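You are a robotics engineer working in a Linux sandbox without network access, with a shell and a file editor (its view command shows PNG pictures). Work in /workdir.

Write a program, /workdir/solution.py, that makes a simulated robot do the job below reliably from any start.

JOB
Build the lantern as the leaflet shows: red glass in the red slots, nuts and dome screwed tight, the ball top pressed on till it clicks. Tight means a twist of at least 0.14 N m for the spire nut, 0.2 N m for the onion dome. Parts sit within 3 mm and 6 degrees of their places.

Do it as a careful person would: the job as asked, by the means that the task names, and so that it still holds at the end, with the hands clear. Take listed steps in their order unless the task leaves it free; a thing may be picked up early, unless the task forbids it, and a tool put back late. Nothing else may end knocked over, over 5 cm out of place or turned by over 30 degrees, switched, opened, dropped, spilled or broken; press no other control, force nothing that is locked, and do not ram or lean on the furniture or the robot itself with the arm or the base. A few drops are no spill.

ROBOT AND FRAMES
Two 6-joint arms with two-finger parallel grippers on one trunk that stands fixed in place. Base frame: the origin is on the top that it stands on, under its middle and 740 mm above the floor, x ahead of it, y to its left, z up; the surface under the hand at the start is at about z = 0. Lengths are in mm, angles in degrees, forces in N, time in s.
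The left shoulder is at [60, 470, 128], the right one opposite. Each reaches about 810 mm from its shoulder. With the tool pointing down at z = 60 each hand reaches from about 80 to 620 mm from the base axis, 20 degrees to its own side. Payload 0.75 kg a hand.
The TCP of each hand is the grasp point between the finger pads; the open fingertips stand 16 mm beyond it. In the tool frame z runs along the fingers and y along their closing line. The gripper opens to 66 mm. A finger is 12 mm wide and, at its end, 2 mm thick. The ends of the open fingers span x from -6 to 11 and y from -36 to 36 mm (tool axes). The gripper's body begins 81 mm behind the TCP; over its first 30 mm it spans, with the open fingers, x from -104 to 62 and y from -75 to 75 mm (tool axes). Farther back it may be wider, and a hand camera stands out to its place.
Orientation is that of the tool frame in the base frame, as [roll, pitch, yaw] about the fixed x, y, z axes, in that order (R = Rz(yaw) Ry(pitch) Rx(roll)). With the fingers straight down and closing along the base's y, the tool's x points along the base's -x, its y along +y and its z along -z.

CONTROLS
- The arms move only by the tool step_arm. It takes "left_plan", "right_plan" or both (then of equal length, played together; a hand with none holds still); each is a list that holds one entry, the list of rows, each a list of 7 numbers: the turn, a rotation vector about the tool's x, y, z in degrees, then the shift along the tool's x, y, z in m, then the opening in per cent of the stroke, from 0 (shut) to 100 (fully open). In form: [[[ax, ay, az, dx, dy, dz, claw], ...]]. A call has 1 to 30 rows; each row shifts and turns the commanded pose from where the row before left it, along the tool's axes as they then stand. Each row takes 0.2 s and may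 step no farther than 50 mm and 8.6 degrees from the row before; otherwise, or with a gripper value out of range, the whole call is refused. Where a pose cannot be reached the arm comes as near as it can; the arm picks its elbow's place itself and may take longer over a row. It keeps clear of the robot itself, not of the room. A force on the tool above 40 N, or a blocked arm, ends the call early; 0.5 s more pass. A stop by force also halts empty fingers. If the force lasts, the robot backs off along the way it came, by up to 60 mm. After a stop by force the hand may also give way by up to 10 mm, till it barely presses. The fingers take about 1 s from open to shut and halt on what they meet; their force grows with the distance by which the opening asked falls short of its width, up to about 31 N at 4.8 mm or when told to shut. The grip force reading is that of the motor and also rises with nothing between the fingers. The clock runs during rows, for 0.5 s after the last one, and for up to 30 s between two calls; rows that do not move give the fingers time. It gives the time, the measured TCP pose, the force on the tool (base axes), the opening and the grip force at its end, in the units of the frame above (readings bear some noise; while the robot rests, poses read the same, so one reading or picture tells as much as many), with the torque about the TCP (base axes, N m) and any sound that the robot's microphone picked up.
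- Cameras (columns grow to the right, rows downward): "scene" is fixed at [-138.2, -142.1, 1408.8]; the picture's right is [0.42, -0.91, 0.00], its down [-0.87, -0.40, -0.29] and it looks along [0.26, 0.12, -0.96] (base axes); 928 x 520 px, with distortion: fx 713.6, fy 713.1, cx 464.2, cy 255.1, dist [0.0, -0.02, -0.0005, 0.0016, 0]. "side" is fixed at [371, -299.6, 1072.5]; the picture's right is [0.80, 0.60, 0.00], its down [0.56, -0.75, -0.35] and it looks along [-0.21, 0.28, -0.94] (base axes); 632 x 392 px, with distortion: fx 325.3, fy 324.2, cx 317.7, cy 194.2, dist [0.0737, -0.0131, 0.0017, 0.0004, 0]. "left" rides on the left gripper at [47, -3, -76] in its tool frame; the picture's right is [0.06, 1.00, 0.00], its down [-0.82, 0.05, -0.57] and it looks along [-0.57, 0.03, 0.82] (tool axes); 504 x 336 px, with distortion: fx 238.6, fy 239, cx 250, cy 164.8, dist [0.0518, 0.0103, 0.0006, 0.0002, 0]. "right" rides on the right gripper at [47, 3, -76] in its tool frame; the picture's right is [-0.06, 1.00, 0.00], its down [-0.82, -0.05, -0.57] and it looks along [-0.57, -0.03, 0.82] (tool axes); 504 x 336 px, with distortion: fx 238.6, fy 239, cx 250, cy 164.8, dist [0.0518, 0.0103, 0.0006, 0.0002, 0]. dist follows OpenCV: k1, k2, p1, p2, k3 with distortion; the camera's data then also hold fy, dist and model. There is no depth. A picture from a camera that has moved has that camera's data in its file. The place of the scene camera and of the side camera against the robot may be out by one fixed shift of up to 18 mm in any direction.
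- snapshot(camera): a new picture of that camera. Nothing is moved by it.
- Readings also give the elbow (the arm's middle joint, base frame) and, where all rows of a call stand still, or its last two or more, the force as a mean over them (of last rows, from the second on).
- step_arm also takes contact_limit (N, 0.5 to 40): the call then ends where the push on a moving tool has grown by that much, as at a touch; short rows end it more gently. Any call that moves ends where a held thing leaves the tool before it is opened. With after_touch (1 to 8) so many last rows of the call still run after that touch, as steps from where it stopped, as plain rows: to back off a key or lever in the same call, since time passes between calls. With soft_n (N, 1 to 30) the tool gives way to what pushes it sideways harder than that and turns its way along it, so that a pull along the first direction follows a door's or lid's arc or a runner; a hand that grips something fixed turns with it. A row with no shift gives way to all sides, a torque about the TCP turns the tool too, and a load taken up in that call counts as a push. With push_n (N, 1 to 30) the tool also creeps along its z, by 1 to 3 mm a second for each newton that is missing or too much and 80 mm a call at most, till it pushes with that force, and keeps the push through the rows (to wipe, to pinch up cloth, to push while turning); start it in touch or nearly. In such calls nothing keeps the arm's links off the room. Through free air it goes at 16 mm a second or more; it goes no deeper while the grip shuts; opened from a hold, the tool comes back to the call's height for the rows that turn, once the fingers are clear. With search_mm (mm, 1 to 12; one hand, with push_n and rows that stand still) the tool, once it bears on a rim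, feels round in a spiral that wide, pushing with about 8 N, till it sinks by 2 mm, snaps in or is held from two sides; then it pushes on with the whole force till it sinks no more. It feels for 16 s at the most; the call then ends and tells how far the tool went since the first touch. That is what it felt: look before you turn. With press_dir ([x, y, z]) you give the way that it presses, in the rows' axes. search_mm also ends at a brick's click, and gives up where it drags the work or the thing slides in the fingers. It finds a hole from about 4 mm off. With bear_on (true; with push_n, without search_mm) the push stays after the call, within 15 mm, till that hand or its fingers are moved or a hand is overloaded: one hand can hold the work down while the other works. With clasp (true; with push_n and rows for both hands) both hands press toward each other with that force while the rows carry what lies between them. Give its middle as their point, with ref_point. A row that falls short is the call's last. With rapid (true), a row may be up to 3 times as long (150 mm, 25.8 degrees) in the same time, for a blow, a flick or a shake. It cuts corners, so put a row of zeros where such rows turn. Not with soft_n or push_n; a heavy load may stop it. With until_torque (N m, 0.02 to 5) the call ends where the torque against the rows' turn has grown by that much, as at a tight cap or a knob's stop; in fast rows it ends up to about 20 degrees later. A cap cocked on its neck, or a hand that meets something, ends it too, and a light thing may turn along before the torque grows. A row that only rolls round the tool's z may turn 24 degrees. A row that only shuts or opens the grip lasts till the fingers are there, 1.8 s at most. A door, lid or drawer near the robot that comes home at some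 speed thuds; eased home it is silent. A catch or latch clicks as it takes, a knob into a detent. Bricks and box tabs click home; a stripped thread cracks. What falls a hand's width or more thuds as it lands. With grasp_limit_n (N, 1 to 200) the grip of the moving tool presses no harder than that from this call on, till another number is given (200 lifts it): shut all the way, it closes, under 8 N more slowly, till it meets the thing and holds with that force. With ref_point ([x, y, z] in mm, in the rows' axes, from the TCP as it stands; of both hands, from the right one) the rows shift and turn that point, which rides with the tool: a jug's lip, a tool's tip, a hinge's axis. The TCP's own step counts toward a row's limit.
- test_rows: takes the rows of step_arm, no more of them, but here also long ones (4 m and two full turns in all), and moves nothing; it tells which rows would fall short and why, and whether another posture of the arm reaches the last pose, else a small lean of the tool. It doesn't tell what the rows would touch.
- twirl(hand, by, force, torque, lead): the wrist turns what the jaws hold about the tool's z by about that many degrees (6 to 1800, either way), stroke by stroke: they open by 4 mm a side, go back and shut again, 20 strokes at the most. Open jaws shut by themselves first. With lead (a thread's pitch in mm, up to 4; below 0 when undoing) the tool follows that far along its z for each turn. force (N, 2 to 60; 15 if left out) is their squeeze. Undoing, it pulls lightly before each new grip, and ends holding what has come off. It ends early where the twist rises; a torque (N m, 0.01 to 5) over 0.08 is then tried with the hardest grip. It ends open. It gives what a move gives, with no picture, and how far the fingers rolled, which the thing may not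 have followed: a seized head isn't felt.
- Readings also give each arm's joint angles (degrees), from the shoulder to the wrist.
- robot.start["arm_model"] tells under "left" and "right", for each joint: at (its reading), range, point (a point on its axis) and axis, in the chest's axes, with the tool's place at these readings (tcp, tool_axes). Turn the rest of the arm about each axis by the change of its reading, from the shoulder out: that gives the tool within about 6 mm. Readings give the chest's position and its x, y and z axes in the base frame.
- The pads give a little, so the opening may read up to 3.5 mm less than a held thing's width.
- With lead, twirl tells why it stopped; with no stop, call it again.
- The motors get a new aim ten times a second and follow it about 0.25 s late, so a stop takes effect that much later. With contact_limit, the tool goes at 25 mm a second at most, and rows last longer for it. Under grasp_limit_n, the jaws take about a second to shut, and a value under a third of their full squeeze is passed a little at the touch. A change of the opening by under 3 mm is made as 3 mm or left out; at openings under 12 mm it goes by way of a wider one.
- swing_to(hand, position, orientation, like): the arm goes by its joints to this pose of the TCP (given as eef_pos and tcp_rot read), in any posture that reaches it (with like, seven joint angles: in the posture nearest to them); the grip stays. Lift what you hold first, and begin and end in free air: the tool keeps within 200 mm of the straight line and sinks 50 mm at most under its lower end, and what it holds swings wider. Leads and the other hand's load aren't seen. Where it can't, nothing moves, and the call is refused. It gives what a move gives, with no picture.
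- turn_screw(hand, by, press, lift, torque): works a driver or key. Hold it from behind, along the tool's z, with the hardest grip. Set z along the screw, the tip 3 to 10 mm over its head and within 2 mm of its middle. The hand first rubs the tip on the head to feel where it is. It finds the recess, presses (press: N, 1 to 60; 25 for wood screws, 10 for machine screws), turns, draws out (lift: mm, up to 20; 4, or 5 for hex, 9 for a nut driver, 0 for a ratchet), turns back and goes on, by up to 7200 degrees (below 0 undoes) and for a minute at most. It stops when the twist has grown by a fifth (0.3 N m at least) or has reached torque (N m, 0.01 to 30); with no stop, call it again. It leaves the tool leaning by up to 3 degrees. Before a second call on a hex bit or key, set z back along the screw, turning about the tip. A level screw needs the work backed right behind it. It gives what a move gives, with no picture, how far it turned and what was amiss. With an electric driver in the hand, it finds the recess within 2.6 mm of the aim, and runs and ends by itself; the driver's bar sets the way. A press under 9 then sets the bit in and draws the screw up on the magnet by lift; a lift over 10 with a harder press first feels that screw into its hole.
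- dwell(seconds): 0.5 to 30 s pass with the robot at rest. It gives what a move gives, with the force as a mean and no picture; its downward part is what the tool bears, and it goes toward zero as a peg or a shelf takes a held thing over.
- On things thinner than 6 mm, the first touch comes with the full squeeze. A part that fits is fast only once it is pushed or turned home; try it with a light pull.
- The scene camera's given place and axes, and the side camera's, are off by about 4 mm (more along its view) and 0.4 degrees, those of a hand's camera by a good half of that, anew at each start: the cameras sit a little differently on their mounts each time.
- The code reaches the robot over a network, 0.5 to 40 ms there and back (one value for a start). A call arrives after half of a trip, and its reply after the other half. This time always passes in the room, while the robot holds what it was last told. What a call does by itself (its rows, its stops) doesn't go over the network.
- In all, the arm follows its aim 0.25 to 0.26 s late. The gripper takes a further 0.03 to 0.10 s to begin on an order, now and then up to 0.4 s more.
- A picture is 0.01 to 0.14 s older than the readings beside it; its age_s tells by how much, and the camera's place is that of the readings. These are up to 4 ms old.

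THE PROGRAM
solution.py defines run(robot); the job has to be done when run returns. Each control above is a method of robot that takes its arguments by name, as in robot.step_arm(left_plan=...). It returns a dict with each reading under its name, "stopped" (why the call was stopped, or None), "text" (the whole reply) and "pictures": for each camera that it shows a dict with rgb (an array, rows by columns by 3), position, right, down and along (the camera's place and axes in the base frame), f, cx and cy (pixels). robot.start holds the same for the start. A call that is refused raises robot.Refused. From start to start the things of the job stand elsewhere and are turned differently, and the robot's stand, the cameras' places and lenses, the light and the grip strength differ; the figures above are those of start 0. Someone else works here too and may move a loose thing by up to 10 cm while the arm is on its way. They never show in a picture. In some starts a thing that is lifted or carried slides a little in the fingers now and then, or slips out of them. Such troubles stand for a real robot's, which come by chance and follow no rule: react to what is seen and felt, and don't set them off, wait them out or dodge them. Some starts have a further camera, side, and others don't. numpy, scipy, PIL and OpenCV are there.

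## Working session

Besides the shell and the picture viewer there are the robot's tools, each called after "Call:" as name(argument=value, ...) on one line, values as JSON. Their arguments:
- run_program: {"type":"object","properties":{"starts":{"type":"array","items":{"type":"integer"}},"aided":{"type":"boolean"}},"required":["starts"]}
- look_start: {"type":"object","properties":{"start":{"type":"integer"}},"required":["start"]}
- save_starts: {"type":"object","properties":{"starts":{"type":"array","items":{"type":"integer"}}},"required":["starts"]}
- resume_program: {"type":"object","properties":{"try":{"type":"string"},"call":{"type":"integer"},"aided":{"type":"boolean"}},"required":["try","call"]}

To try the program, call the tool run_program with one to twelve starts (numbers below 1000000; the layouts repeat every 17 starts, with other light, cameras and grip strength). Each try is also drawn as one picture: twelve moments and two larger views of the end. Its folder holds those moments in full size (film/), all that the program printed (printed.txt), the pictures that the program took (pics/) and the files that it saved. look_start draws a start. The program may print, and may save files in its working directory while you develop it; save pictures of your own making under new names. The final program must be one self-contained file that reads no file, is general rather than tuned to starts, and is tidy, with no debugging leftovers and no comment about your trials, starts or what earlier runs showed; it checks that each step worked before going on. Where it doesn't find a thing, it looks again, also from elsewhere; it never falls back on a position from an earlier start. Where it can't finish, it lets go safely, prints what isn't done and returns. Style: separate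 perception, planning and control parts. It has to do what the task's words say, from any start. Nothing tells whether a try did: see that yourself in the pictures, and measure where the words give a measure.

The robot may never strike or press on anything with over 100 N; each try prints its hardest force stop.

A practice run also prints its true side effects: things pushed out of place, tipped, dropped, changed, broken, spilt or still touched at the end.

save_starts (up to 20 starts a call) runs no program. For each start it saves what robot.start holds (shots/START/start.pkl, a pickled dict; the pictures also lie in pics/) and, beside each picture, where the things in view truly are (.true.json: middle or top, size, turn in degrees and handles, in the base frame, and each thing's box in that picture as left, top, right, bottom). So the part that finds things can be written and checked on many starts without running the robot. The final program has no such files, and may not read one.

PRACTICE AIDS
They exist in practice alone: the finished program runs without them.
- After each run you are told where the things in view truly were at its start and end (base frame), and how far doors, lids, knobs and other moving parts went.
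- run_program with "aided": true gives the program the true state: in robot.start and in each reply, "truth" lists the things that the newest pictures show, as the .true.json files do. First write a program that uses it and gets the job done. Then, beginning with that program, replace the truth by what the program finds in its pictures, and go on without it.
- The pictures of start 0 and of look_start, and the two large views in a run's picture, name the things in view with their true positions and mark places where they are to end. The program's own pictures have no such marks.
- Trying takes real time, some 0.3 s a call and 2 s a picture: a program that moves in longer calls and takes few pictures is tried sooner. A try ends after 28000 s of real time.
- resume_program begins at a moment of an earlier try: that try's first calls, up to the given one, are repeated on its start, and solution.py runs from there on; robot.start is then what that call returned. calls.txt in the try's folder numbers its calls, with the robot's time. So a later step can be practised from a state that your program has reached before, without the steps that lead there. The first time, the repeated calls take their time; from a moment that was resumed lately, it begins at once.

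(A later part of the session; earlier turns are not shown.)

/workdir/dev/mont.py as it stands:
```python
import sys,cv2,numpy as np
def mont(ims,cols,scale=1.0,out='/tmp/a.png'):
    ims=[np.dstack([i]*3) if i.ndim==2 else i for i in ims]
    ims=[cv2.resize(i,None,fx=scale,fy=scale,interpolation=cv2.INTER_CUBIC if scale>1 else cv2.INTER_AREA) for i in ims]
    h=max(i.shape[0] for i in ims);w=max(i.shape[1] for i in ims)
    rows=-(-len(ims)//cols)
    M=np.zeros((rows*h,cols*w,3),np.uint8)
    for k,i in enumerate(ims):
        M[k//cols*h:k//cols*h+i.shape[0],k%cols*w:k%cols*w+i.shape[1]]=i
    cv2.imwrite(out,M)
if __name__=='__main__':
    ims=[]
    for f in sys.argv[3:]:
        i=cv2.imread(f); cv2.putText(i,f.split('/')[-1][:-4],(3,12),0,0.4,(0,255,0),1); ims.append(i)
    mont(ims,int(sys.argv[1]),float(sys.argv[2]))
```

Call:
run_program(starts=[0,2,5], aided=true)

```text
start 0: the program ran to its end; ended at 423 s after 303 calls; force stops 1, the hardest at 40 N; side effects: none; picture: runs/007_start0/film.png
truly, at the start (base frame, mm): lantern base middle [316.0, 15.0, 63.0], turned 88.0 degrees; candle socket middle [166.0, 47.0, 14.0], turned 5.0 degrees; short candle middle [419.0, -112.0, 29.0], turned 112.0 degrees; lantern column middle [184.0, 370.0, 60.0], turned -110.0 degrees; pierced brass panel middle [288.0, 449.0, 59.0], turned -29.0 degrees; lantern column middle [167.0, 323.0, 60.0], turned -110.0 degrees; red glass panel middle [292.0, 299.0, 59.0], turned -29.0 degrees; lantern column middle [150.0, 276.0, 60.0], turned -110.0 degrees; pierced brass panel middle [290.0, 399.0, 59.0], turned -29.0 degrees; lantern column middle [133.0, 229.0, 60.0], turned -110.0 degrees; red glass panel middle [293.0, 249.0,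 59.0], turned -29.0 degrees; lantern column middle [116.0, 182.0, 60.0], turned -110.0 degrees; pierced brass panel middle [291.0, 349.0, 59.0], turned -29.0 degrees; lantern column middle [99.0, 135.0, 60.0], turned -110.0 degrees; red glass panel middle [294.0, 199.0, 59.0], turned -29.0 degrees; lantern roof middle [272.0, -191.0, 14.0], turned -112.0 degrees
truly, at the end (base frame, mm): lantern base middle [316.0, 15.0, 63.0], turned 88.0 degrees; candle socket middle [316.0, 15.0, 30.0], turned -26.0 degrees; short candle middle [316.0, 15.0, 57.0], turned 126.0 degrees; lantern column middle [264.0, 47.0, 64.0], turned -137.0 degrees; pierced brass panel middle [288.0, 449.0, 59.0], turned -29.0 degrees; lantern column middle [318.0, 77.0, 64.0], turned -123.0 degrees; red glass panel middle [292.0, 299.0, 59.0], turned -29.0 degrees; lantern column middle [262.0, -14.0, 64.0], turned -107.0 degrees; pierced brass panel middle [290.0, 399.0, 59.0], turned -29.0 degrees; lantern column middle [371.0, 44.0, 64.0], turned -76.0 degrees; red glass panel middle [293.0, 249.0, 59.0], turned -29.0 degrees; lantern column middle [314.0, -48.0, 64.0], turned 177.0 degrees; pierced brass panel middle [291.0, 349.0, 59.0], turned -29.0 degrees; lantern column middle [369.0, -18.0, 64.0], turned -138.0 degrees; red glass panel middle [294.0, 199.0, 59.0], turned -29.0 degrees; lantern roof middle [272.0, -191.0, 14.0], turned -112.0 degrees
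06]
[289 410s] REPLY step_arm stops so far: 1, the hardest at 40 N
[289 410s] settle 118.10 [ 0.27 -0.09 -2.46  1.06  0.56 -0.08] [ 0.91 -3.15 18.38 -1.36 -0.92  0.12]
[290 410s] fit 290 base match 0.76 n 511 cost 0.85 d [ 0.16 -0.02  0.01 -0.    0.04  0.01]
[290 410s] fit 290 column match 0.56 n 166 cost 3.47 d [-0.35 -1.97 -0.25 -0.8   0.52 -0.  ]
[290 410s] held True 14.80 [-0.53 -1.91 -0.25 -0.81  0.48  0.  ] spread 0.61
[291 411s] REPLY step_arm stops so far: 1, the hardest at 40 N
[291 411s] settle 114.60 [ 0.57 -0.66  1.97  0.36  0.36 -0.08] [ 0.91 -3.15 18.38 -1.36 -0.92  0.12]
[292 412s] REPLY step_arm stops so far: 1, the hardest at 40 N
[292 412s] settle 112.60 [ 0.5  -1.35  1.88  0.43  0.05 -0.09] [ 0.49 -2.65 17.01 -1.5  -1.07  0.16]
[293 412s] REPLY step_arm stops so far: 1, the hardest at 40 N
[293 412s] settle 112.35 [-0.93 -0.58 -3.55  0.86  0.3  -0.1 ] [ 0.11 -1.65 15.69 -1.67 -1.09  0.22]
[294 413s] REPLY step_arm stops so far: 1, the hardest at 40 N
[294 413s] settle 112.10 [-0.84 -0.62 -3.91  0.77  0.25 -0.11] [ 0.81 -1.21 18.18 -2.   -1.21  0.28]
[295 414s] REPLY step_arm stops so far: 1, the hardest at 40 N
[295 414s] settle 111.85 [-1.04 -0.19 -3.25  0.86  0.3   0.1 ] [ 1.45 -0.74 20.91 -2.   -1.31  0.35]
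[296 415s] REPLY step_arm stops so far: 1, the hardest at 40 N
[296 415s] settle 111.60 [-0.62  1.05 -1.79  0.94  0.35  0.2 ] [ 2.22 -0.6  22.   -2.   -1.43  0.29]
[297 415s] REPLY step_arm stops so far: 1, the hardest at 40 N
[297 415s] settle 111.35 [ 1.17  0.47 -1.24  0.84 -0.06  0.19] [ 2.69 -1.39 22.   -2.   -1.57  0.17]
[298 416s] REPLY step_arm stops so far: 1, the hardest at 40 N
[298 416s] settle 111.10 [ 1.5  -0.41 -0.2   0.62 -0.07 -0.01] [ 1.81 -1.74 22.   -2.   -1.55  0.06]
[299 417s] REPLY step_arm stops so far: 1, the hardest at 40 N
[299 417s] sink 99.60 reached 100.09 [ 1.    0.12  0.49  0.53 -0.13 -0.15] [10.7, -24.9, 8.6]
[300 421s] REPLY step_arm stops so far: 1, the hardest at 40 N
[300 421s] sink -5 reached 15.02 [ 2.59 -3.31 20.02 -1.93 -1.45 -0.35] [7.4, -12.5, 6.4]
[301 422s] REPLY step_arm stops so far: 1, the hardest at 40 N
[302 423s] REPLY step_arm stops so far: 1, the hardest at 40 N
[303 423s] fit 303 base match 0.73 n 660 cost 0.96 d [ 0.05 -0.04  0.07  0.01  0.07  0.01]
[303 423s] fit 303 column match 0.66 n 110 cost 0.41 d [ 0.14 -0.54 -0.45 -0.14  0.21  0.  ]
[303 423s] placed column True [ 0.13 -0.52 -0.43 -0.14  0.21  0.  ]
[303 423s] CHECKPOINT column2 call 303
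[303 423s] real 591.52 cpu 47.43

start 2: the program crashed; ended at 236 s after 130 calls; force stops 0; side effects: none; picture: runs/007_start2/film.png
truly, at the start (base frame, mm): lantern base middle [266.0, -19.0, 63.0], turned -93.0 degrees; candle socket middle [398.0, -93.0, 14.0], turned 98.0 degrees; short candle middle [165.0, -350.0, 29.0], turned -128.0 degrees; lantern column middle [248.0, 364.0, 60.0], turned -80.0 degrees; pierced brass panel middle [377.0, 369.0, 59.0], turned -29.0 degrees; lantern column middle [257.0, 314.0, 60.0], turned -80.0 degrees; red glass panel middle [379.0, 219.0, 59.0], turned -29.0 degrees; lantern column middle [266.0, 265.0, 60.0], turned -80.0 degrees; pierced brass panel middle [377.0, 319.0, 59.0], turned -29.0 degrees; lantern column middle [275.0, 216.0, 60.0], turned -80.0 degrees; red glass panel middle [379.0, 169.0, 59.0], turned -29.0 degrees; lantern column middle [284.0, 167.0, 60.0], turned -80.0 degrees; pierced brass panel middle [378.0, 269.0, 59.0], turned -29.0 degrees; lantern column middle [293.0, 118.0, 60.0], turned -80.0 degrees; red glass panel middle [380.0, 119.0, 59.0], turned -29.0 degrees; lantern roof middle [301.0, -295.0, 14.0], turned -89.0 degrees
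truly, at the end (base frame, mm): lantern base middle [266.0, -19.0, 63.0], turned -93.0 degrees; candle socket middle [266.0, -18.0, 30.0], turned 140.0 degrees; short candle middle [165.0, -350.0, 29.0], turned -128.0 degrees; lantern column middle [248.0, 364.0, 60.0], turned -80.0 degrees; pierced brass panel middle [377.0, 369.0, 59.0], turned -29.0 degrees; lantern column middle [257.0, 314.0, 60.0], turned -80.0 degrees; red glass panel middle [379.0, 219.0, 59.0], turned -29.0 degrees; lantern column middle [266.0, 265.0, 60.0], turned -80.0 degrees; pierced brass panel middle [377.0, 319.0, 59.0], turned -29.0 degrees; lantern column middle [275.0, 216.0, 60.0], turned -80.0 degrees; red glass panel middle [379.0, 169.0, 59.0], turned -29.0 degrees; lantern column middle [284.0, 167.0, 60.0], turned -80.0 degrees; pierced brass panel middle [378.0, 269.0, 59.0], turned -29.0 degrees; lantern column middle [293.0, 118.0, 60.0], turned -80.0 degrees; red glass panel middle [380.0, 119.0, 59.0], turned -29.0 degrees; lantern roof middle [301.0, -295.0, 14.0], turned -89.0 degrees
.17 -0.12] [ 3.2   2.88  3.12  0.7  -0.57  0.05]
[113 217s] settle -1.50 [ 0.86  0.74  0.29 -0.11  0.09 -0.02] [ 2.35  2.92  3.09  0.77 -0.63  0.13]
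[114 217s] fit 114 socket match 0.80 n 201 cost 2.78 d [-0.27  0.04  0.54  0.01 -0.07 -0.08]
[115 218s] gripped socket 29.70 26.60
[116 220s] lifted 29.70 [392.65 -95.6   27.76]
[118 225s] settle 15 [-1.62 -1.68 -3.88 -0.76  0.4  -0.09] [0. 0. 0. 0. 0. 0.]
[119 225s] fit 119 base match 0.56 n 935 cost 7.80 d [-0.16 -0.53 -0.49  0.    0.06 -0.05]
[119 225s] fit 119 socket match 0.77 n 188 cost 3.58 d [ 0.45 -0.46  0.24  0.33 -0.16  0.  ]
[119 225s] held True 29.70 [ 0.33 -0.24  0.24  0.3  -0.17 -0.01] spread 0.39
[120 226s] settle 11 [-1.13 -2.2  -1.87 -0.75  0.35 -0.05] [0. 0. 0. 0. 0. 0.]
[121 226s] settle 9 [-1.07 -1.76 -0.18 -0.67  0.23 -0.13] [ 0.84  1.65  1.31  0.3  -0.14  0.03]
[122 227s] settle 8.75 [-0.57 -0.43 -0.98 -0.4   0.06 -0.12] [ 1.65  2.97  1.44  0.57 -0.23  0.11]
[123 228s] settle 8.50 [-0.47 -0.23 -0.93 -0.4   0.06 -0.12] [ 2.08  3.29  2.12  0.73 -0.26  0.18]
[124 229s] settle 8.25 [-0.4  -0.12 -0.78 -0.38  0.16  0.17] [ 2.43  3.46  2.78  0.89 -0.28  0.24]
[125 230s] sink -4 reached 2.94 [ 1.42  2.55  6.94  0.36 -0.21  0.29] [2.0, 3.1, 11.4]
[126 233s] wriggle 1.50 0.52
[127 233s] sink -5 reached 0.52 [ 0.9   0.11  5.52 -0.1  -0.    0.27] [-7.1, -15.4, 7.4]
[130 236s] fit 130 base match 0.59 n 1014 cost 3.80 d [ 0.15 -0.39 -0.13  0.03 -0.   -0.03]
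[130 236s] fit 130 socket match 0.83 n 144 cost 0.77 d [ 0.23  0.2   1.49  0.32  0.19 -0.  ]
[130 236s] placed socket True [ 0.22  0.19  1.45  0.32  0.19 -0.  ]
[130 236s] CHECKPOINT socket call 130
[130 236s] real 276.87 cpu 39.73
Traceback (most recent call last):
  File "solution.py", line 1704, in run
    try: _run(_Spy(robot))
         ~~~~^^^^^^^^^^^^^
  File "solution.py", line 1631, in run
    attempt(of(CANDLE)[0],base,planar(0,0,0,PLATE_TOP+6),22); save_state(L,'candle',**ex)
    ~~~~~~~^^^^^^^^^^^^^^^^^^^^^^^^^^^^^^^^^^^^^^^^^^^^^^^^^
  File "solution.py", line 1627, in attempt
    try: return H.slide_on(part,*a)
                ~~~~~~~~~~^^^^^^^^^
  File "solution.py", line 1572, in slide_on
    raise Failure(f"no arm can bring the {part.kind.name} to its place")
<run_path>.Failure: no arm can bring the candle to its place

start 5: the program ran to its end; ended at 405 s after 307 calls; force stops 0; side effects: none; picture: runs/007_start5/film.png
truly, at the start (base frame, mm): lantern base middle [247.0, -27.0, 63.0], turned -89.0 degrees; candle socket middle [512.0, -415.0, 14.0], turned 11.0 degrees; short candle middle [388.0, -121.0, 29.0], turned -100.0 degrees; lantern column middle [130.0, 351.0, 60.0], turned -62.0 degrees; pierced brass panel middle [373.0, 370.0, 59.0], turned -24.0 degrees; lantern column middle [153.0, 307.0, 60.0], turned -62.0 degrees; red glass panel middle [388.0, 221.0, 59.0], turned -24.0 degrees; lantern column middle [176.0, 263.0, 60.0], turned -62.0 degrees; pierced brass panel middle [378.0, 320.0, 59.0], turned -24.0 degrees; lantern column middle [199.0, 219.0, 60.0], turned -62.0 degrees; red glass panel middle [394.0, 171.0, 59.0], turned -24.0 degrees; lantern column middle [223.0, 174.0, 60.0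], turned -62.0 degrees; pierced brass panel middle [383.0, 270.0, 59.0], turned -24.0 degrees; lantern column middle [246.0, 130.0, 60.0], turned -62.0 degrees; red glass panel middle [399.0, 121.0, 59.0], turned -24.0 degrees; lantern roof middle [261.0, -277.0, 14.0], turned -84.0 degrees
truly, at the end (base frame, mm): lantern base middle [247.0, -27.0, 63.0], turned -89.0 degrees; candle socket middle [247.0, -26.0, 30.0], turned 175.0 degrees; short candle middle [247.0, -26.0, 57.0], turned -76.0 degrees; lantern column middle [246.0, 35.0, 64.0], turned -14.0 degrees; pierced brass panel middle [373.0, 370.0, 59.0], turned -24.0 degrees; lantern column middle [193.0, 3.0, 64.0], turned -74.0 degrees; red glass panel middle [388.0, 221.0, 59.0], turned -24.0 degrees; lantern column middle [300.0, 5.0, 64.0], turned -59.0 degrees; pierced brass panel middle [378.0, 320.0, 59.0], turned -24.0 degrees; lantern column middle [194.0, -59.0, 64.0], turned -74.0 degrees; red glass panel middle [394.0, 171.0, 59.0], turned -24.0 degrees; lantern column middle [301.0, -57.0, 64.0], turned -75.0 degrees; pierced brass panel middle [383.0, 270.0, 59.0], turned -24.0 degrees; lantern column middle [248.0, -88.0, 64.0], turned -74.0 degrees; red glass panel middle [399.0, 121.0, 59.0], turned -24.0 degrees; lantern roof middle [261.0, -277.0, 14.0], turned -84.0 degrees
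st 1.07 d [ 0.06 -0.11  0.18  0.03 -0.04 -0.02]
[284 378s] fit 284 column match 0.62 n 118 cost 1.64 d [ 0.14 -0.1  -1.99  0.11 -0.8  -0.  ]
[284 378s] placed column True [ 0.13 -0.09 -1.94  0.11 -0.8  -0.  ]
[284 378s] CHECKPOINT column1 call 284
[284 378s] move column left 1.20 tilt 0.00 -0.00
[286 382s] fit 286 column rack match 0.70 n 126 cost 5.38 d [-0.32  0.49  0.06  0.01  0.    0.01]
[286 382s] fit 286 column match 0.63 n 120 cost 1.27 d [-0.55 -0.73 -0.16 -0.41  0.11 -0.  ]
[287 383s] settle 16 [ 1.16 -0.88  1.42 -0.14  0.06 -0.13] [0. 0. 0. 0. 0. 0.]
[288 384s] settle 5 [ 0.41 -0.66  0.41 -0.19 -0.02  0.  ] [-0.87  0.66 -0.99  0.06 -0.02  0.08]
[289 385s] settle 0 [-0.11 -0.4   0.11 -0.32 -0.08  0.07] [-1.18  1.16 -1.28  0.13 -0.02  0.08]
[290 385s] fit 290 column match 0.66 n 174 cost 1.36 d [ 0.12  0.24  0.35  0.04 -0.06  0.01]
[291 386s] gripped column 15.20 23.10
[292 387s] lifted 15.20 [137.3  351.94  43.94]
[294 392s] settle 118.60 [  1.28   0.04 -13.62   1.46   0.55  -0.15] [0. 0. 0. 0. 0. 0.]
[295 393s] settle 118.35 [ 0.17  1.53 -8.08  1.63  0.66 -0.23] [-0.96 -0.03  9.53 -0.58 -0.22  0.09]
[296 393s] fit 296 base match 0.69 n 456 cost 1.74 d [ 0.23 -0.17  0.02 -0.   -0.   -0.02]
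[296 393s] fit 296 column match 0.56 n 164 cost 4.19 d [ 0.59  1.33  1.04  0.76 -0.41  0.  ]
[296 393s] held True 15.20 [ 0.58  1.31  1.02  0.74 -0.4   0.  ] spread 0.60
[297 394s] settle 114.60 [-0.46  0.23 -4.92  1.06  0.94  0.27] [-0.96 -0.03  9.53 -0.58 -0.22  0.09]
[298 395s] settle 112.60 [-0.25 -0.84 -6.19  1.15  0.64  0.14] [-0.62 -0.21 12.98 -1.01 -0.6  -0.07]
[299 396s] settle 112.35 [-0.24 -0.05 -4.91  1.02  0.29 -0.18] [-0.43  0.42 17.31 -1.47 -0.85 -0.15]
[300 396s] settle 112.10 [-0.31 -0.4  -1.84  0.63  0.15 -0.18] [-0.25  0.46 20.75 -1.88 -0.97 -0.04]
[301 397s] settle 111.85 [-0.31 -0.44 -1.08  0.55  0.1  -0.18] [-0.02  0.76 22.   -2.   -1.03  0.07]
[302 398s] settle 111.60 [-0.4  -0.04 -0.83  0.55  0.1  -0.18] [ 0.21  1.09 22.   -2.   -1.07  0.18]
[303 399s] sink 99.60 reached 99.86 [-0.31  0.41  0.26  0.52  0.31 -0.03] [10.9, -24.9, 7.2]
[304 402s] sink -5 reached 11.61 [ 0.38 -2.5  16.61 -1.88 -0.8   0.19] [4.6, -12.4, 5.3]
[307 405s] fit 307 base match 0.66 n 635 cost 3.04 d [ 0.37  0.07  0.04  0.    0.   -0.01]
[307 405s] fit 307 column match 0.62 n 107 cost 1.55 d [-0.73  0.5  -1.48  0.01  0.52 -0.  ]
[307 405s] placed column True [-0.7   0.47 -1.45  0.01  0.51 -0.  ]
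[307 405s] CHECKPOINT column0 call 307
[307 405s] real 566.07 cpu 43.63
```

```bash
cd /workdir; grep -v "stops so far\|settle\|base candidate" runs/007_start0/printed.txt | cut -c1-200 | sed -n 20,175p
```

```text
[63 109s] fit 63 base match 0.68 n 1024 cost 3.03 d [-0.08 -0.16 -0.08  0.05  0.15 -0.04]
[63 109s] left [-0.32  0.39  0.08  0.87 -0.2   2.14 -0.18  0.1  -0.07] [ 1.03 -1.84  0.32 -0.05  0.18  0.11]
[63 109s] sixth turn gain base -0.44
[63 109s] leaflet 0.65 [560.  10.] -2.00
[63 109s] walls 694 -576
[63 109s] slots 0.23 -0.04
[63 109s] big column rack 0.97 [140. 252.]
[63 109s] fit 9 column rack match 0.72 n 127 cost 0.59 d [ 1.    0.94  0.29 -0.01 -0.04 -0.77]
[63 109s] fit 7 column rack match 0.66 n 97 cost 1.15 d [-0.05 -0.23 -0.06 -0.02 -0.03  0.12]
[63 109s] fit 34 column rack match 0.91 n 88 cost 1.49 d [ 0.12  0.12 -0.2   0.04  0.21 -0.07]
[63 109s] fit 53 column rack match 0.91 n 69 cost 0.86 d [ 0.05  0.04 -0.02  0.14  0.08 -0.04]
[63 109s] big roof 0.97 [ 272. -192.]
[63 109s] fit 46 roof match 0.75 n 283 cost 0.17 d [0.35 0.9  0.17 0.02 0.02 0.07]
[63 109s] fit 36 roof match 0.63 n 130 cost 1.94 d [-0.16  0.49  0.09 -0.05  0.02 -0.05]
[63 109s] fit 57 roof match 0.73 n 91 cost 1.04 d [-0.34  0.1   0.03  0.03  0.05  0.07]
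[63 109s] fit 61 roof match 0.74 n 198 cost 4.36 d [ 0.03 -0.55 -0.18 -0.07  0.24  0.13]
[63 109s] sixth turn gain roof -0.53
[63 109s] big panel rack 0.94 [292. 324.]
[63 109s] fit 11 panel rack match 0.80 n 177 cost 0.96 d [-1.63  2.37  0.15 -0.02 -0.04  1.12]
[63 109s] fit 9 panel rack match 0.66 n 272 cost 5.88 d [ 1.01  0.39 -0.42  0.07 -0.12  0.01]
[63 109s] fit 13 panel rack match 0.79 n 176 cost 10.26 d [ 0.23 -0.83 -0.74  0.1  -0.14  0.03]
[63 109s] fit 7 panel rack match 0.71 n 153 cost 0.91 d [ 0.29  0.09 -0.09  0.01 -0.01 -0.01]
[63 109s] big panel rack 0.83 [136. 256.]
[63 109s] big roof 0.59 [300. 408.]
[63 109s] big column rack 0.59 [300. 324.]
[63 109s] spot 0.99 [427.5  -7.5   8.5]
[67 129s] identify [427.5  -7.5   8.5] [('socket', (0.38), 1), ('candle', (0.41), 1), ('candle', (0.41), 0), ('dome', (0.15), 1), ('ball', (0.64), 1), ('nut', (0.76), 0), ('nut', (0.62), 1)]
[67 129s] fit 65 nut match 0.54 n 81 cost 0.44 d [-0.12 -0.29 -0.86  4.16  0.03  0.  ]
[67 129s] fit 67 nut match 0.46 n 70 cost 1.38 d [-0.23 -0.15 -0.24  0.52 -0.11  0.01]
[67 129s] spot 0.99 [ 420.   -110.      9.85]
[72 144s] identify [ 420.   -110.      9.85] [('socket', (0.67), 1), ('candle', (0.95), 1), ('candle', (0.59), 0), ('dome', (0.33), 1), ('ball', (0.51), 1), ('nut', (0.53), 0), ('nut', (0.51), 1)]
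[72 144s] fit 72 candle match 0.76 n 69 cost 1.42 d [-1.07  1.38 -0.37 -0.01 -0.07  0.01]
[72 144s] fit 70 candle match 0.89 n 71 cost 22.18 d [ 1.29 -1.28 -0.39  0.31 -0.11  0.49]
[72 144s] spot 0.95 [ 447.5  -312.5    27.25]
[76 152s] identify [ 447.5  -312.5    27.25] [('socket', (0.63), 1), ('dome', (0.92), 1), ('ball', (0.47), 1), ('nut', (0.49), 0), ('nut', (0.45), 1)]
[76 152s] fit 76 dome match 0.83 n 132 cost 9.04 d [-2.3   0.    1.17  0.29 -0.09 -0.14]
[76 152s] fit 74 dome match 0.82 n 128 cost 1.76 d [ 0.1  -0.24  0.21 -0.11 -0.13 -1.39]
[76 152s] spot 0.95 [ 295.  -437.5    8.5]
[80 157s] identify [ 295.  -437.5    8.5] [('socket', (0.36), 1), ('ball', (0.71), 1), ('nut', (0.79), 0), ('nut', (0.69), 1)]
[80 157s] fit 78 nut match 0.59 n 85 cost 0.97 d [-0.06 -1.33 -0.56 -6.59 -0.04 -0.01]
[80 157s] fit 80 nut match 0.49 n 83 cost 3.94 d [ 0.3  -0.5   0.49  0.39 -0.1  -0.01]
[80 157s] spot 0.96 [ 245.   -322.5     9.85]
[84 163s] identify [ 245.   -322.5     9.85] [('socket', (0.29), 1), ('ball', (0.84), 1), ('nut', (0.78), 1), ('nut', (0.69), 0)]
[84 163s] fit 84 ball match 0.59 n 41 cost 1.45 d [-0.52 -1.12  0.5   0.01 -0.01 -0.04]
[84 163s] fit 82 ball match 0.81 n 32 cost 13.80 d [ 1.26  0.74  1.11 -0.01 -0.    0.02]
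[84 163s] spot 0.73 [ 135.  -260.     8.5]
[88 169s] identify [ 135.  -260.     8.5] [('socket', (0.37), 1), ('nut', (0.82), 0), ('nut', (0.66), 1)]
[88 169s] fit 86 nut match 0.54 n 71 cost 0.35 d [ 0.09 -0.53  0.27 -3.83  0.06 -0.  ]
[88 169s] fit 88 nut match 0.41 n 76 cost 4.08 d [-0.2  -0.68 -0.14 -0.39 -0.07  0.01]
[88 169s] spot 0.96 [165.    47.5   13.75]
[93 184s] identify [165.    47.5   13.75] [('socket', (0.85), 1)]
[93 184s] fit 93 socket match 0.78 n 144 cost 16.54 d [-0.25  0.39  1.85  0.04 -0.14 -0.17]
[93 184s] fit 91 socket match 0.79 n 135 cost 2.20 d [-0.02  0.25  0.22 -0.18  0.03 -0.66]
[93 184s] panels [ 0.37  0.23  0.28 -0.03 -0.04 -0.03]
[93 184s] base False [316.5   15.26  -0.02] 28.29 1.00
[93 184s] leaflet False [560.  10.   0.] -2.00 1.00
[93 184s] column rack False [140.04 253.47  -0.08] 70.18 1.00
[93 184s] panel rack False [290.18 323.42  -0.46] 91.31 1.00
[93 184s] column False [ 97.71 135.89  12.3 ] 70.18 1.00
[93 184s] column False [114.66 182.93  12.15] 70.18 1.00
[93 184s] column False [131.61 229.97  12.  ] 70.18 1.00
[93 184s] column False [148.56 277.01  11.84] 70.18 1.00
[93 184s] column False [165.51 324.05  11.69] 70.18 1.00
[93 184s] column False [182.46 371.09  11.54] 70.18 1.00
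[93 184s] panel False [293.06 198.4   10.89] 151.31 1.00
[93 184s] panel False [291.92 248.38  11.15] 151.31 1.00
[93 184s] panel False [290.78 298.37  11.41] 151.31 1.00
[93 184s] panel False [289.64 348.36  11.67] 151.31 1.00
[93 184s] panel False [288.49 398.34  11.92] 151.31 1.00
[93 184s] panel False [287.35 448.33  12.18] 151.31 1.00
[93 184s] roof False [ 271.63 -191.34   -0.19] 67.59 1.00
[93 184s] socket False [165.79  47.93   0.83] -0.83 1.00
[93 184s] candle False [ 419.01 -110.66   -0.7 ] 0.63 1.00
[93 184s] dome False [ 446.53 -311.97    0.39] -1.44 1.00
[93 184s] ball False [ 246.43 -321.2     0.67] 0.00 1.00
[93 184s] nut False [ 151.69 -258.47    8.54] -178.24 0.00
[93 184s] nut False [ 300.14 -423.2     8.2 ] -116.39 0.00
[93 184s] nut False [442.04  -8.89   8.59] 174.71 0.00
[93 184s] CHECKPOINT found call 93
[93 184s] move socket left 2.85 tilt 10.00 0.17
[95 189s] fit 95 socket match 0.76 n 139 cost 5.58 d [ 0.23  0.24  0.91 -0.01  0.07 -0.33]
[99 192s] fit 99 socket match 0.79 n 208 cost 6.12 d [-0.21  0.04  0.86 -0.16 -0.05  0.09]
[100 194s] gripped socket 29.40 30.90
[101 195s] lifted 29.40 [165.21  51.44  27.32]
[104 199s] fit 104 base match 0.64 n 892 cost 2.11 d [ 0.18 -0.01 -0.41  0.03 -0.02  0.01]
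[104 199s] fit 104 socket match 0.81 n 191 cost 6.27 d [ 0.93  0.28  0.71 -0.26  0.   -0.  ]
[104 199s] held True 29.40 [ 0.69  0.06  0.67 -0.24 -0.03  0.01] spread 0.39
[111 205s] sink -4 reached 2.19 [ 0.59 -1.83  6.19 -0.1   0.01  0.  ] [1.9, -3.5, 10.0]
[112 208s] wriggle 1.50 1.30
[113 209s] sink -5 reached 1.30 [ 0.46 -1.03  6.3   0.09  0.06  0.  ] [-2.9, 5.1, 8.3]
[116 211s] fit 116 base match 0.65 n 1018 cost 2.47 d [ 0.06 -0.03  0.45 -0.04  0.    0.05]
[116 211s] fit 116 socket match 0.86 n 165 cost 2.39 d [ 0.12 -0.01  2.8  -0.66 -0.18  0.  ]
[116 211s] placed socket True [ 0.12 -0.01  2.73 -0.66 -0.18  0.  ]
[116 211s] CHECKPOINT socket call 116
[116 211s] move candle right 2.54 tilt 0.00 -0.00
[119 220s] fit 119 candle match 0.96 n 74 cost 3.10 d [ 0.33 -0.38 -0.13  0.23 -0.19 -0.01]
[129 228s] fit 129 candle match 0.86 n 114 cost 5.36 d [ 0.27 -0.19 -0.49  0.14 -0.19 -1.03]
[130 229s] gripped candle 20.50 30.90
[131 230s] lifted 20.50 [ 417.27 -113.7    23.1 ]
[134 236s] fit 134 base match 0.65 n 676 cost 6.79 d [-0.38  0.09  0.61  0.04  0.03 -0.04]
[134 236s] fit 134 candle match 0.79 n 92 cost 0.70 d [ 0.56  0.44 -0.5   0.19 -0.59 -0.  ]
[134 236s] held True 20.50 [ 0.57  0.4  -0.49  0.2  -0.58  0.  ] spread 0.44
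[140 241s] sink 12 reached 13.85 [ 0.78  0.71  1.85 -0.24  0.07  0.02] [3.0, 5.6, 6.9]
[141 242s] sink -5 reached 4.92 [0.74 1.08 9.92 0.07 0.02 0.13] [6.0, 13.1, 18.7]
[144 244s] fit 144 base match 0.68 n 813 cost 4.40 d [-0.36  0.02  0.41  0.01  0.03 -0.03]
[144 244s] fit 144 candle match 0.91 n 63 cost 6.62 d [-0.37 -0.12  5.15  0.14 -0.04 -0.  ]
[144 244s] placed candle True [-0.36 -0.11  5.01  0.14 -0.04  0.  ]
[144 244s] CHECKPOINT candle call 144
[144 244s] move column right 1.08 tilt 20.00 -0.34
[146 249s] fit 146 column rack match 0.60 n 74 cost 9.54 d [-0.13 -0.69 -0.55 -0.04  0.07 -0.19]
[146 249s] fit 146 column match 0.58 n 109 cost 3.56 d [-1.9  -1.31  0.15  0.08  0.23  0.01]
[156 256s] fit 156 column match 0.55 n 212 cost 4.76 d [-0.59 -0.3  -0.57 -0.24  0.52  0.01]
[157 257s] gripped column 14.80 30.90
[158 258s] lifted 14.80 [ 97.53 130.21  38.27]
[161 264s] fit 161 base match 0.82 n 377 cost 1.87 d [ 0.21  0.22  0.14 -0.04  0.    0.  ]
[161 264s] fit 161 column match 0.61 n 190 cost 1.26 d [-0.02 -0.77 -0.13 -0.5   0.09 -0.03]
[161 264s] held True 14.80 [-0.03 -0.74 -0.13 -0.47  0.09 -0.07] spread 0.51
[170 272s] sink 65.40 reached 61.97 [ 0.28 -0.47 -3.43 -0.53  0.3  -0.02] [11.9, 18.2, 4.1]
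[171 274s] sink -5 reached 7.48 [ 0.63 -0.16 12.48  0.65 -0.66 -0.06] [4.3, 8.5, 3.6]
[174 276s] fit 174 base match 0.72 n 402 cost 1.09 d [ 0.01  0.2   0.02 -0.03  0.03 -0.01]
[174 276s] fit 174 column match 0.72 n 107 cost 1.32 d [ 0.47 -0.01 -1.74 -0.09  0.6  -0.  ]
[174 276s] placed column True [ 0.45 -0.01 -1.69 -0.09  0.6  -0.  ]
[174 276s] CHECKPOINT column5 call 174
[174 276s] move column right 2.64 tilt 36.00 -0.59
[176 280s] fit 176 column rack match 0.67 n 61 cost 0.30 d [-0.   -0.09 -0.18 -0.02  0.01  0.01]
[176 280s] fit 176 column match 0.67 n 110 cost 2.74 d [ 0.22 -1.11 -0.62 -0.01 -0.16 -0.  ]
[180 283s] fit 180 column match 0.66 n 193 cost 0.79 d [-0.33 -0.31  0.07 -0.19  0.15  0.  ]
[181 284s] gripped column 15.00 31.30
[182 285s] lifted 15.00 [116.64 177.29  30.85]
[185 290s] fit 185 base match 0.81 n 159 cost 0.79 d [ 0.2  -0.07  0.1  -0.01 -0.03 -0.  ]
[185 290s] fit 185 column match 0.68 n 176 cost 4.86 d [-2.06  0.75  0.46  0.7   0.1   0.08]
[185 290s] held True 15.00 [-1.98  0.62  0.47  0.63  0.09  0.16] spread 0.63
[194 297s] sink 99.60 reached 109.84 [ 3.53  6.64 10.24  1.6  -0.84  0.16] [4.9, 11.8, 13.7]
[195 300s] wriggle 1.50 110.14
[196 302s] wriggle 3 109.94
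[197 305s] wriggle 4.50 110.03
The right arm stopped: stopped in row 11 (right hand): the force on the tool passed its limit at 40 N (the readings are from after the stop); the commanded pose is now the measured one
[199 308s] sink -5 reached 89.71 [12.76 20.23 94.71  7.1  -3.89  0.  ] [-1.2, 0.1, 4.1]
[202 310s] fit 202 base match 0.86 n 59 cost 0.75 d [-0.03  0.17  0.11 -0.02 -0.01  0.02]
[202 310s] fit 202 column None
[202 310s] placed column False [0. 0. 0. 0. 0. 0.]
[202 310s] CHECKPOINT column4 call 202
[202 310s] move column left 2.41 tilt 10.00 -0.17
[205 318s] fit 205 column rack match 0.59 n 112 cost 53.17 d [-0.16 -1.82  0.03 -0.11  0.06  0.18]
[205 318s] fit 205 column match 0.63 n 132 cost 2.46 d [-0.18 -1.68 -0.2  -0.21  0.27  0.  ]
[209 321s] fit 209 column match 0.61 n 186 cost 1.44 d [-0.33 -0.03 -0.33 -0.01  0.09 -0.  ]
[210 322s] gripped column 14.80 31.10
[211 323s] lifted 14.80 [132.07 233.13  43.33]
[217 330s] fit 217 base match 0.69 n 298 cost 2.27 d [ 0.23  0.21 -0.24 -0.    0.01  0.02]
[217 330s] fit 217 column match 0.63 n 173 cost 7.46 d [-2.21 -1.42  0.51 -0.07  1.12 -0.03]
[217 330s] held True 14.80 [-2.32 -1.17  0.48 -0.14  1.09 -0.03] spread 0.57
[226 338s] sink 99.60 reached 95.21 [ 1.05 -1.26 -4.39  0.57  0.17  0.12] [18.0, -24.9, 10.0]
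[227 341s] sink -5 reached 5.25 [ 1.93 -2.06 10.25 -1.38 -1.26 -0.18] [12.8, -16.6, 5.6]
[230 343s] fit 230 base match 0.61 n 457 cost 5.82 d [ 0.28  0.4  -0.35  0.02  0.03  0.02]
[230 343s] fit 230 column match 0.71 n 129 cost 0.66 d [-0.48 -0.37 -1.    0.02  0.26 -0.  ]
[230 343s] placed column True [-0.46 -0.35 -0.98  0.02  0.26  0.  ]
```

View /workdir/runs/007_start0/film.png

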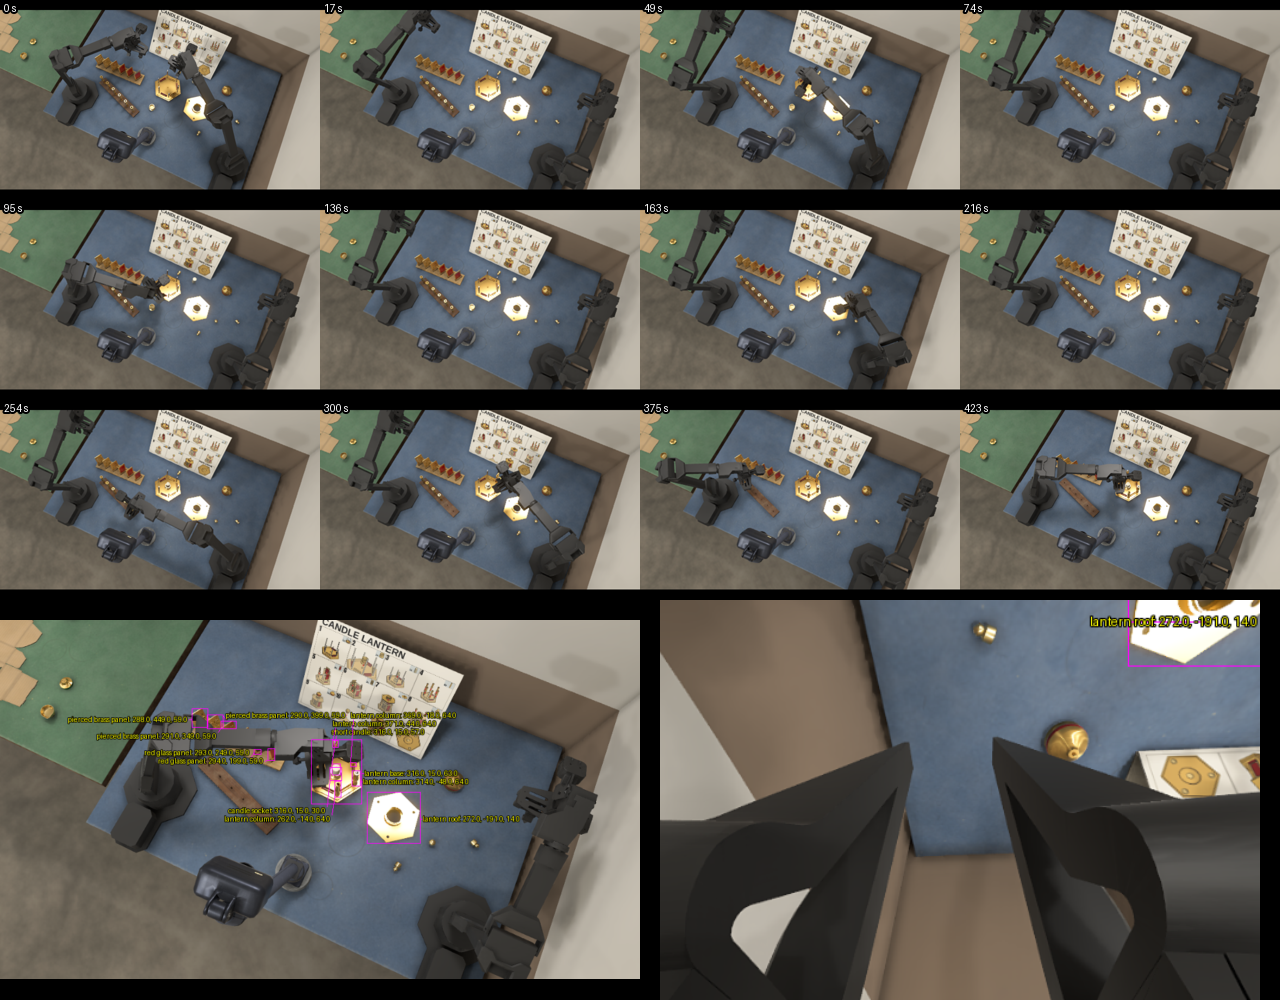

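```bash
cd /workdir; grep -v "stops so far" runs/007_start0/printed.txt | awk '/^\[18[3-9]|^\[19[0-4]|^\[21[4-9]|^\[22[0-6]/' | cut -c1-160; cd runs/007_start0; python3 ../../dev/mont.py 2 1 f0185_column.jpg f0185_base.jpg f0217_column.jpg f0290_column.jpg
```

```text
[184 290s] settle 118.60 [ 0.5  -1.6  -3.91 -0.74  0.34  0.03] [0. 0. 0. 0. 0. 0.]
[185 290s] fit 185 base match 0.81 n 159 cost 0.79 d [ 0.2  -0.07  0.1  -0.01 -0.03 -0.  ]
[185 290s] fit 185 column match 0.68 n 176 cost 4.86 d [-2.06  0.75  0.46  0.7   0.1   0.08]
[185 290s] held True 15.00 [-1.98  0.62  0.47  0.63  0.09  0.16] spread 0.63
[186 291s] settle 114.60 [-0.76 -2.35 -2.96 -0.6   0.77  0.13] [0. 0. 0. 0. 0. 0.]
[187 292s] settle 112.60 [-0.18 -0.73 -2.38 -0.36  0.37  0.16] [ 0.57  1.76  2.07  0.24 -0.31 -0.08]
[188 292s] settle 112.35 [-0.16 -0.6  -2.12 -0.4   0.29  0.2 ] [ 0.71  2.31  3.74  0.39 -0.45 -0.17]
[189 293s] settle 112.10 [-0.44 -0.06 -1.67 -0.38  0.1  -0.32] [ 0.83  2.76  5.22  0.55 -0.57 -0.3 ]
[190 294s] settle 111.85 [-0.44  0.04 -1.52 -0.38  0.1  -0.32] [ 1.16  2.8   6.39  0.7  -0.61 -0.11]
[191 294s] settle 111.60 [-0.49  0.11 -1.27 -0.46 -0.04 -0.03] [ 1.49  2.77  7.45  0.85 -0.65  0.08]
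[192 295s] settle 111.35 [-0.88  0.75 -0.82 -0.26  0.13  0.04] [ 1.86  2.69  8.34  1.04 -0.64  0.1 ]
[193 296s] settle 111.10 [-0.81  0.71 -0.57 -0.22  0.2   0.  ] [ 2.52  2.13  8.91  1.14 -0.69  0.08]
[194 297s] sink 99.60 reached 109.84 [ 3.53  6.64 10.24  1.6  -0.84  0.16] [4.9, 11.8, 13.7]
[214 328s] settle 118.35 [-0.89 -1.17 -9.92  0.84  0.9  -0.34] [ 0.69  1.09  7.12 -0.36 -0.39  0.26]
[215 329s] settle 118.10 [-1.86  0.92 -9.14  1.19  1.12 -0.21] [ 1.36  1.96 14.07 -0.7  -0.75  0.46]
[216 330s] settle 117.85 [ 1.17  2.34 -0.98  1.11  0.35  0.38] [ 2.75  1.27 20.47 -1.17 -1.2   0.59]
[217 330s] fit 217 base match 0.69 n 298 cost 2.27 d [ 0.23  0.21 -0.24 -0.    0.01  0.02]
[217 330s] fit 217 column match 0.63 n 173 cost 7.46 d [-2.21 -1.42  0.51 -0.07  1.12 -0.03]
[217 330s] held True 14.80 [-2.32 -1.17  0.48 -0.14  1.09 -0.03] spread 0.57
[218 331s] settle 114.60 [2.12 1.88 2.72 0.35 0.11 0.38] [ 2.75  1.27 20.47 -1.17 -1.2   0.59]
[219 332s] settle 112.60 [-0.13  0.47 -0.77  0.63  0.25  0.28] [ 1.16 -0.13 18.56 -1.31 -1.25  0.36]
[220 333s] settle 112.35 [ 0.26 -0.22 -2.82  0.63  0.25  0.27] [ 1.26 -0.48 19.1  -1.57 -1.35  0.19]
[221 333s] settle 112.10 [-0.06  0.31 -3.77  0.7   0.32  0.17] [ 1.06 -0.32 21.08 -1.82 -1.45  0.03]
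[222 334s] settle 111.85 [ 0.16 -0.31 -3.33  0.64  0.25 -0.13] [ 1.1  -0.55 22.   -2.   -1.58 -0.08]
[223 335s] settle 111.60 [-0.54  0.61 -5.08  0.64  0.25 -0.14] [ 0.98 -0.32 22.   -2.   -1.68  0.  ]
[224 336s] settle 111.35 [-0.63  0.71 -4.83  0.64  0.25 -0.14] [ 1.39 -0.78 22.   -2.   -1.78  0.09]
[225 336s] settle 111.10 [-0.63  0.71 -4.28  0.64  0.25 -0.14] [ 1.86 -1.31 22.   -2.   -1.88  0.17]
[226 338s] sink 99.60 reached 95.21 [ 1.05 -1.26 -4.39  0.57  0.17  0.12] [18.0, -24.9, 10.0]
```

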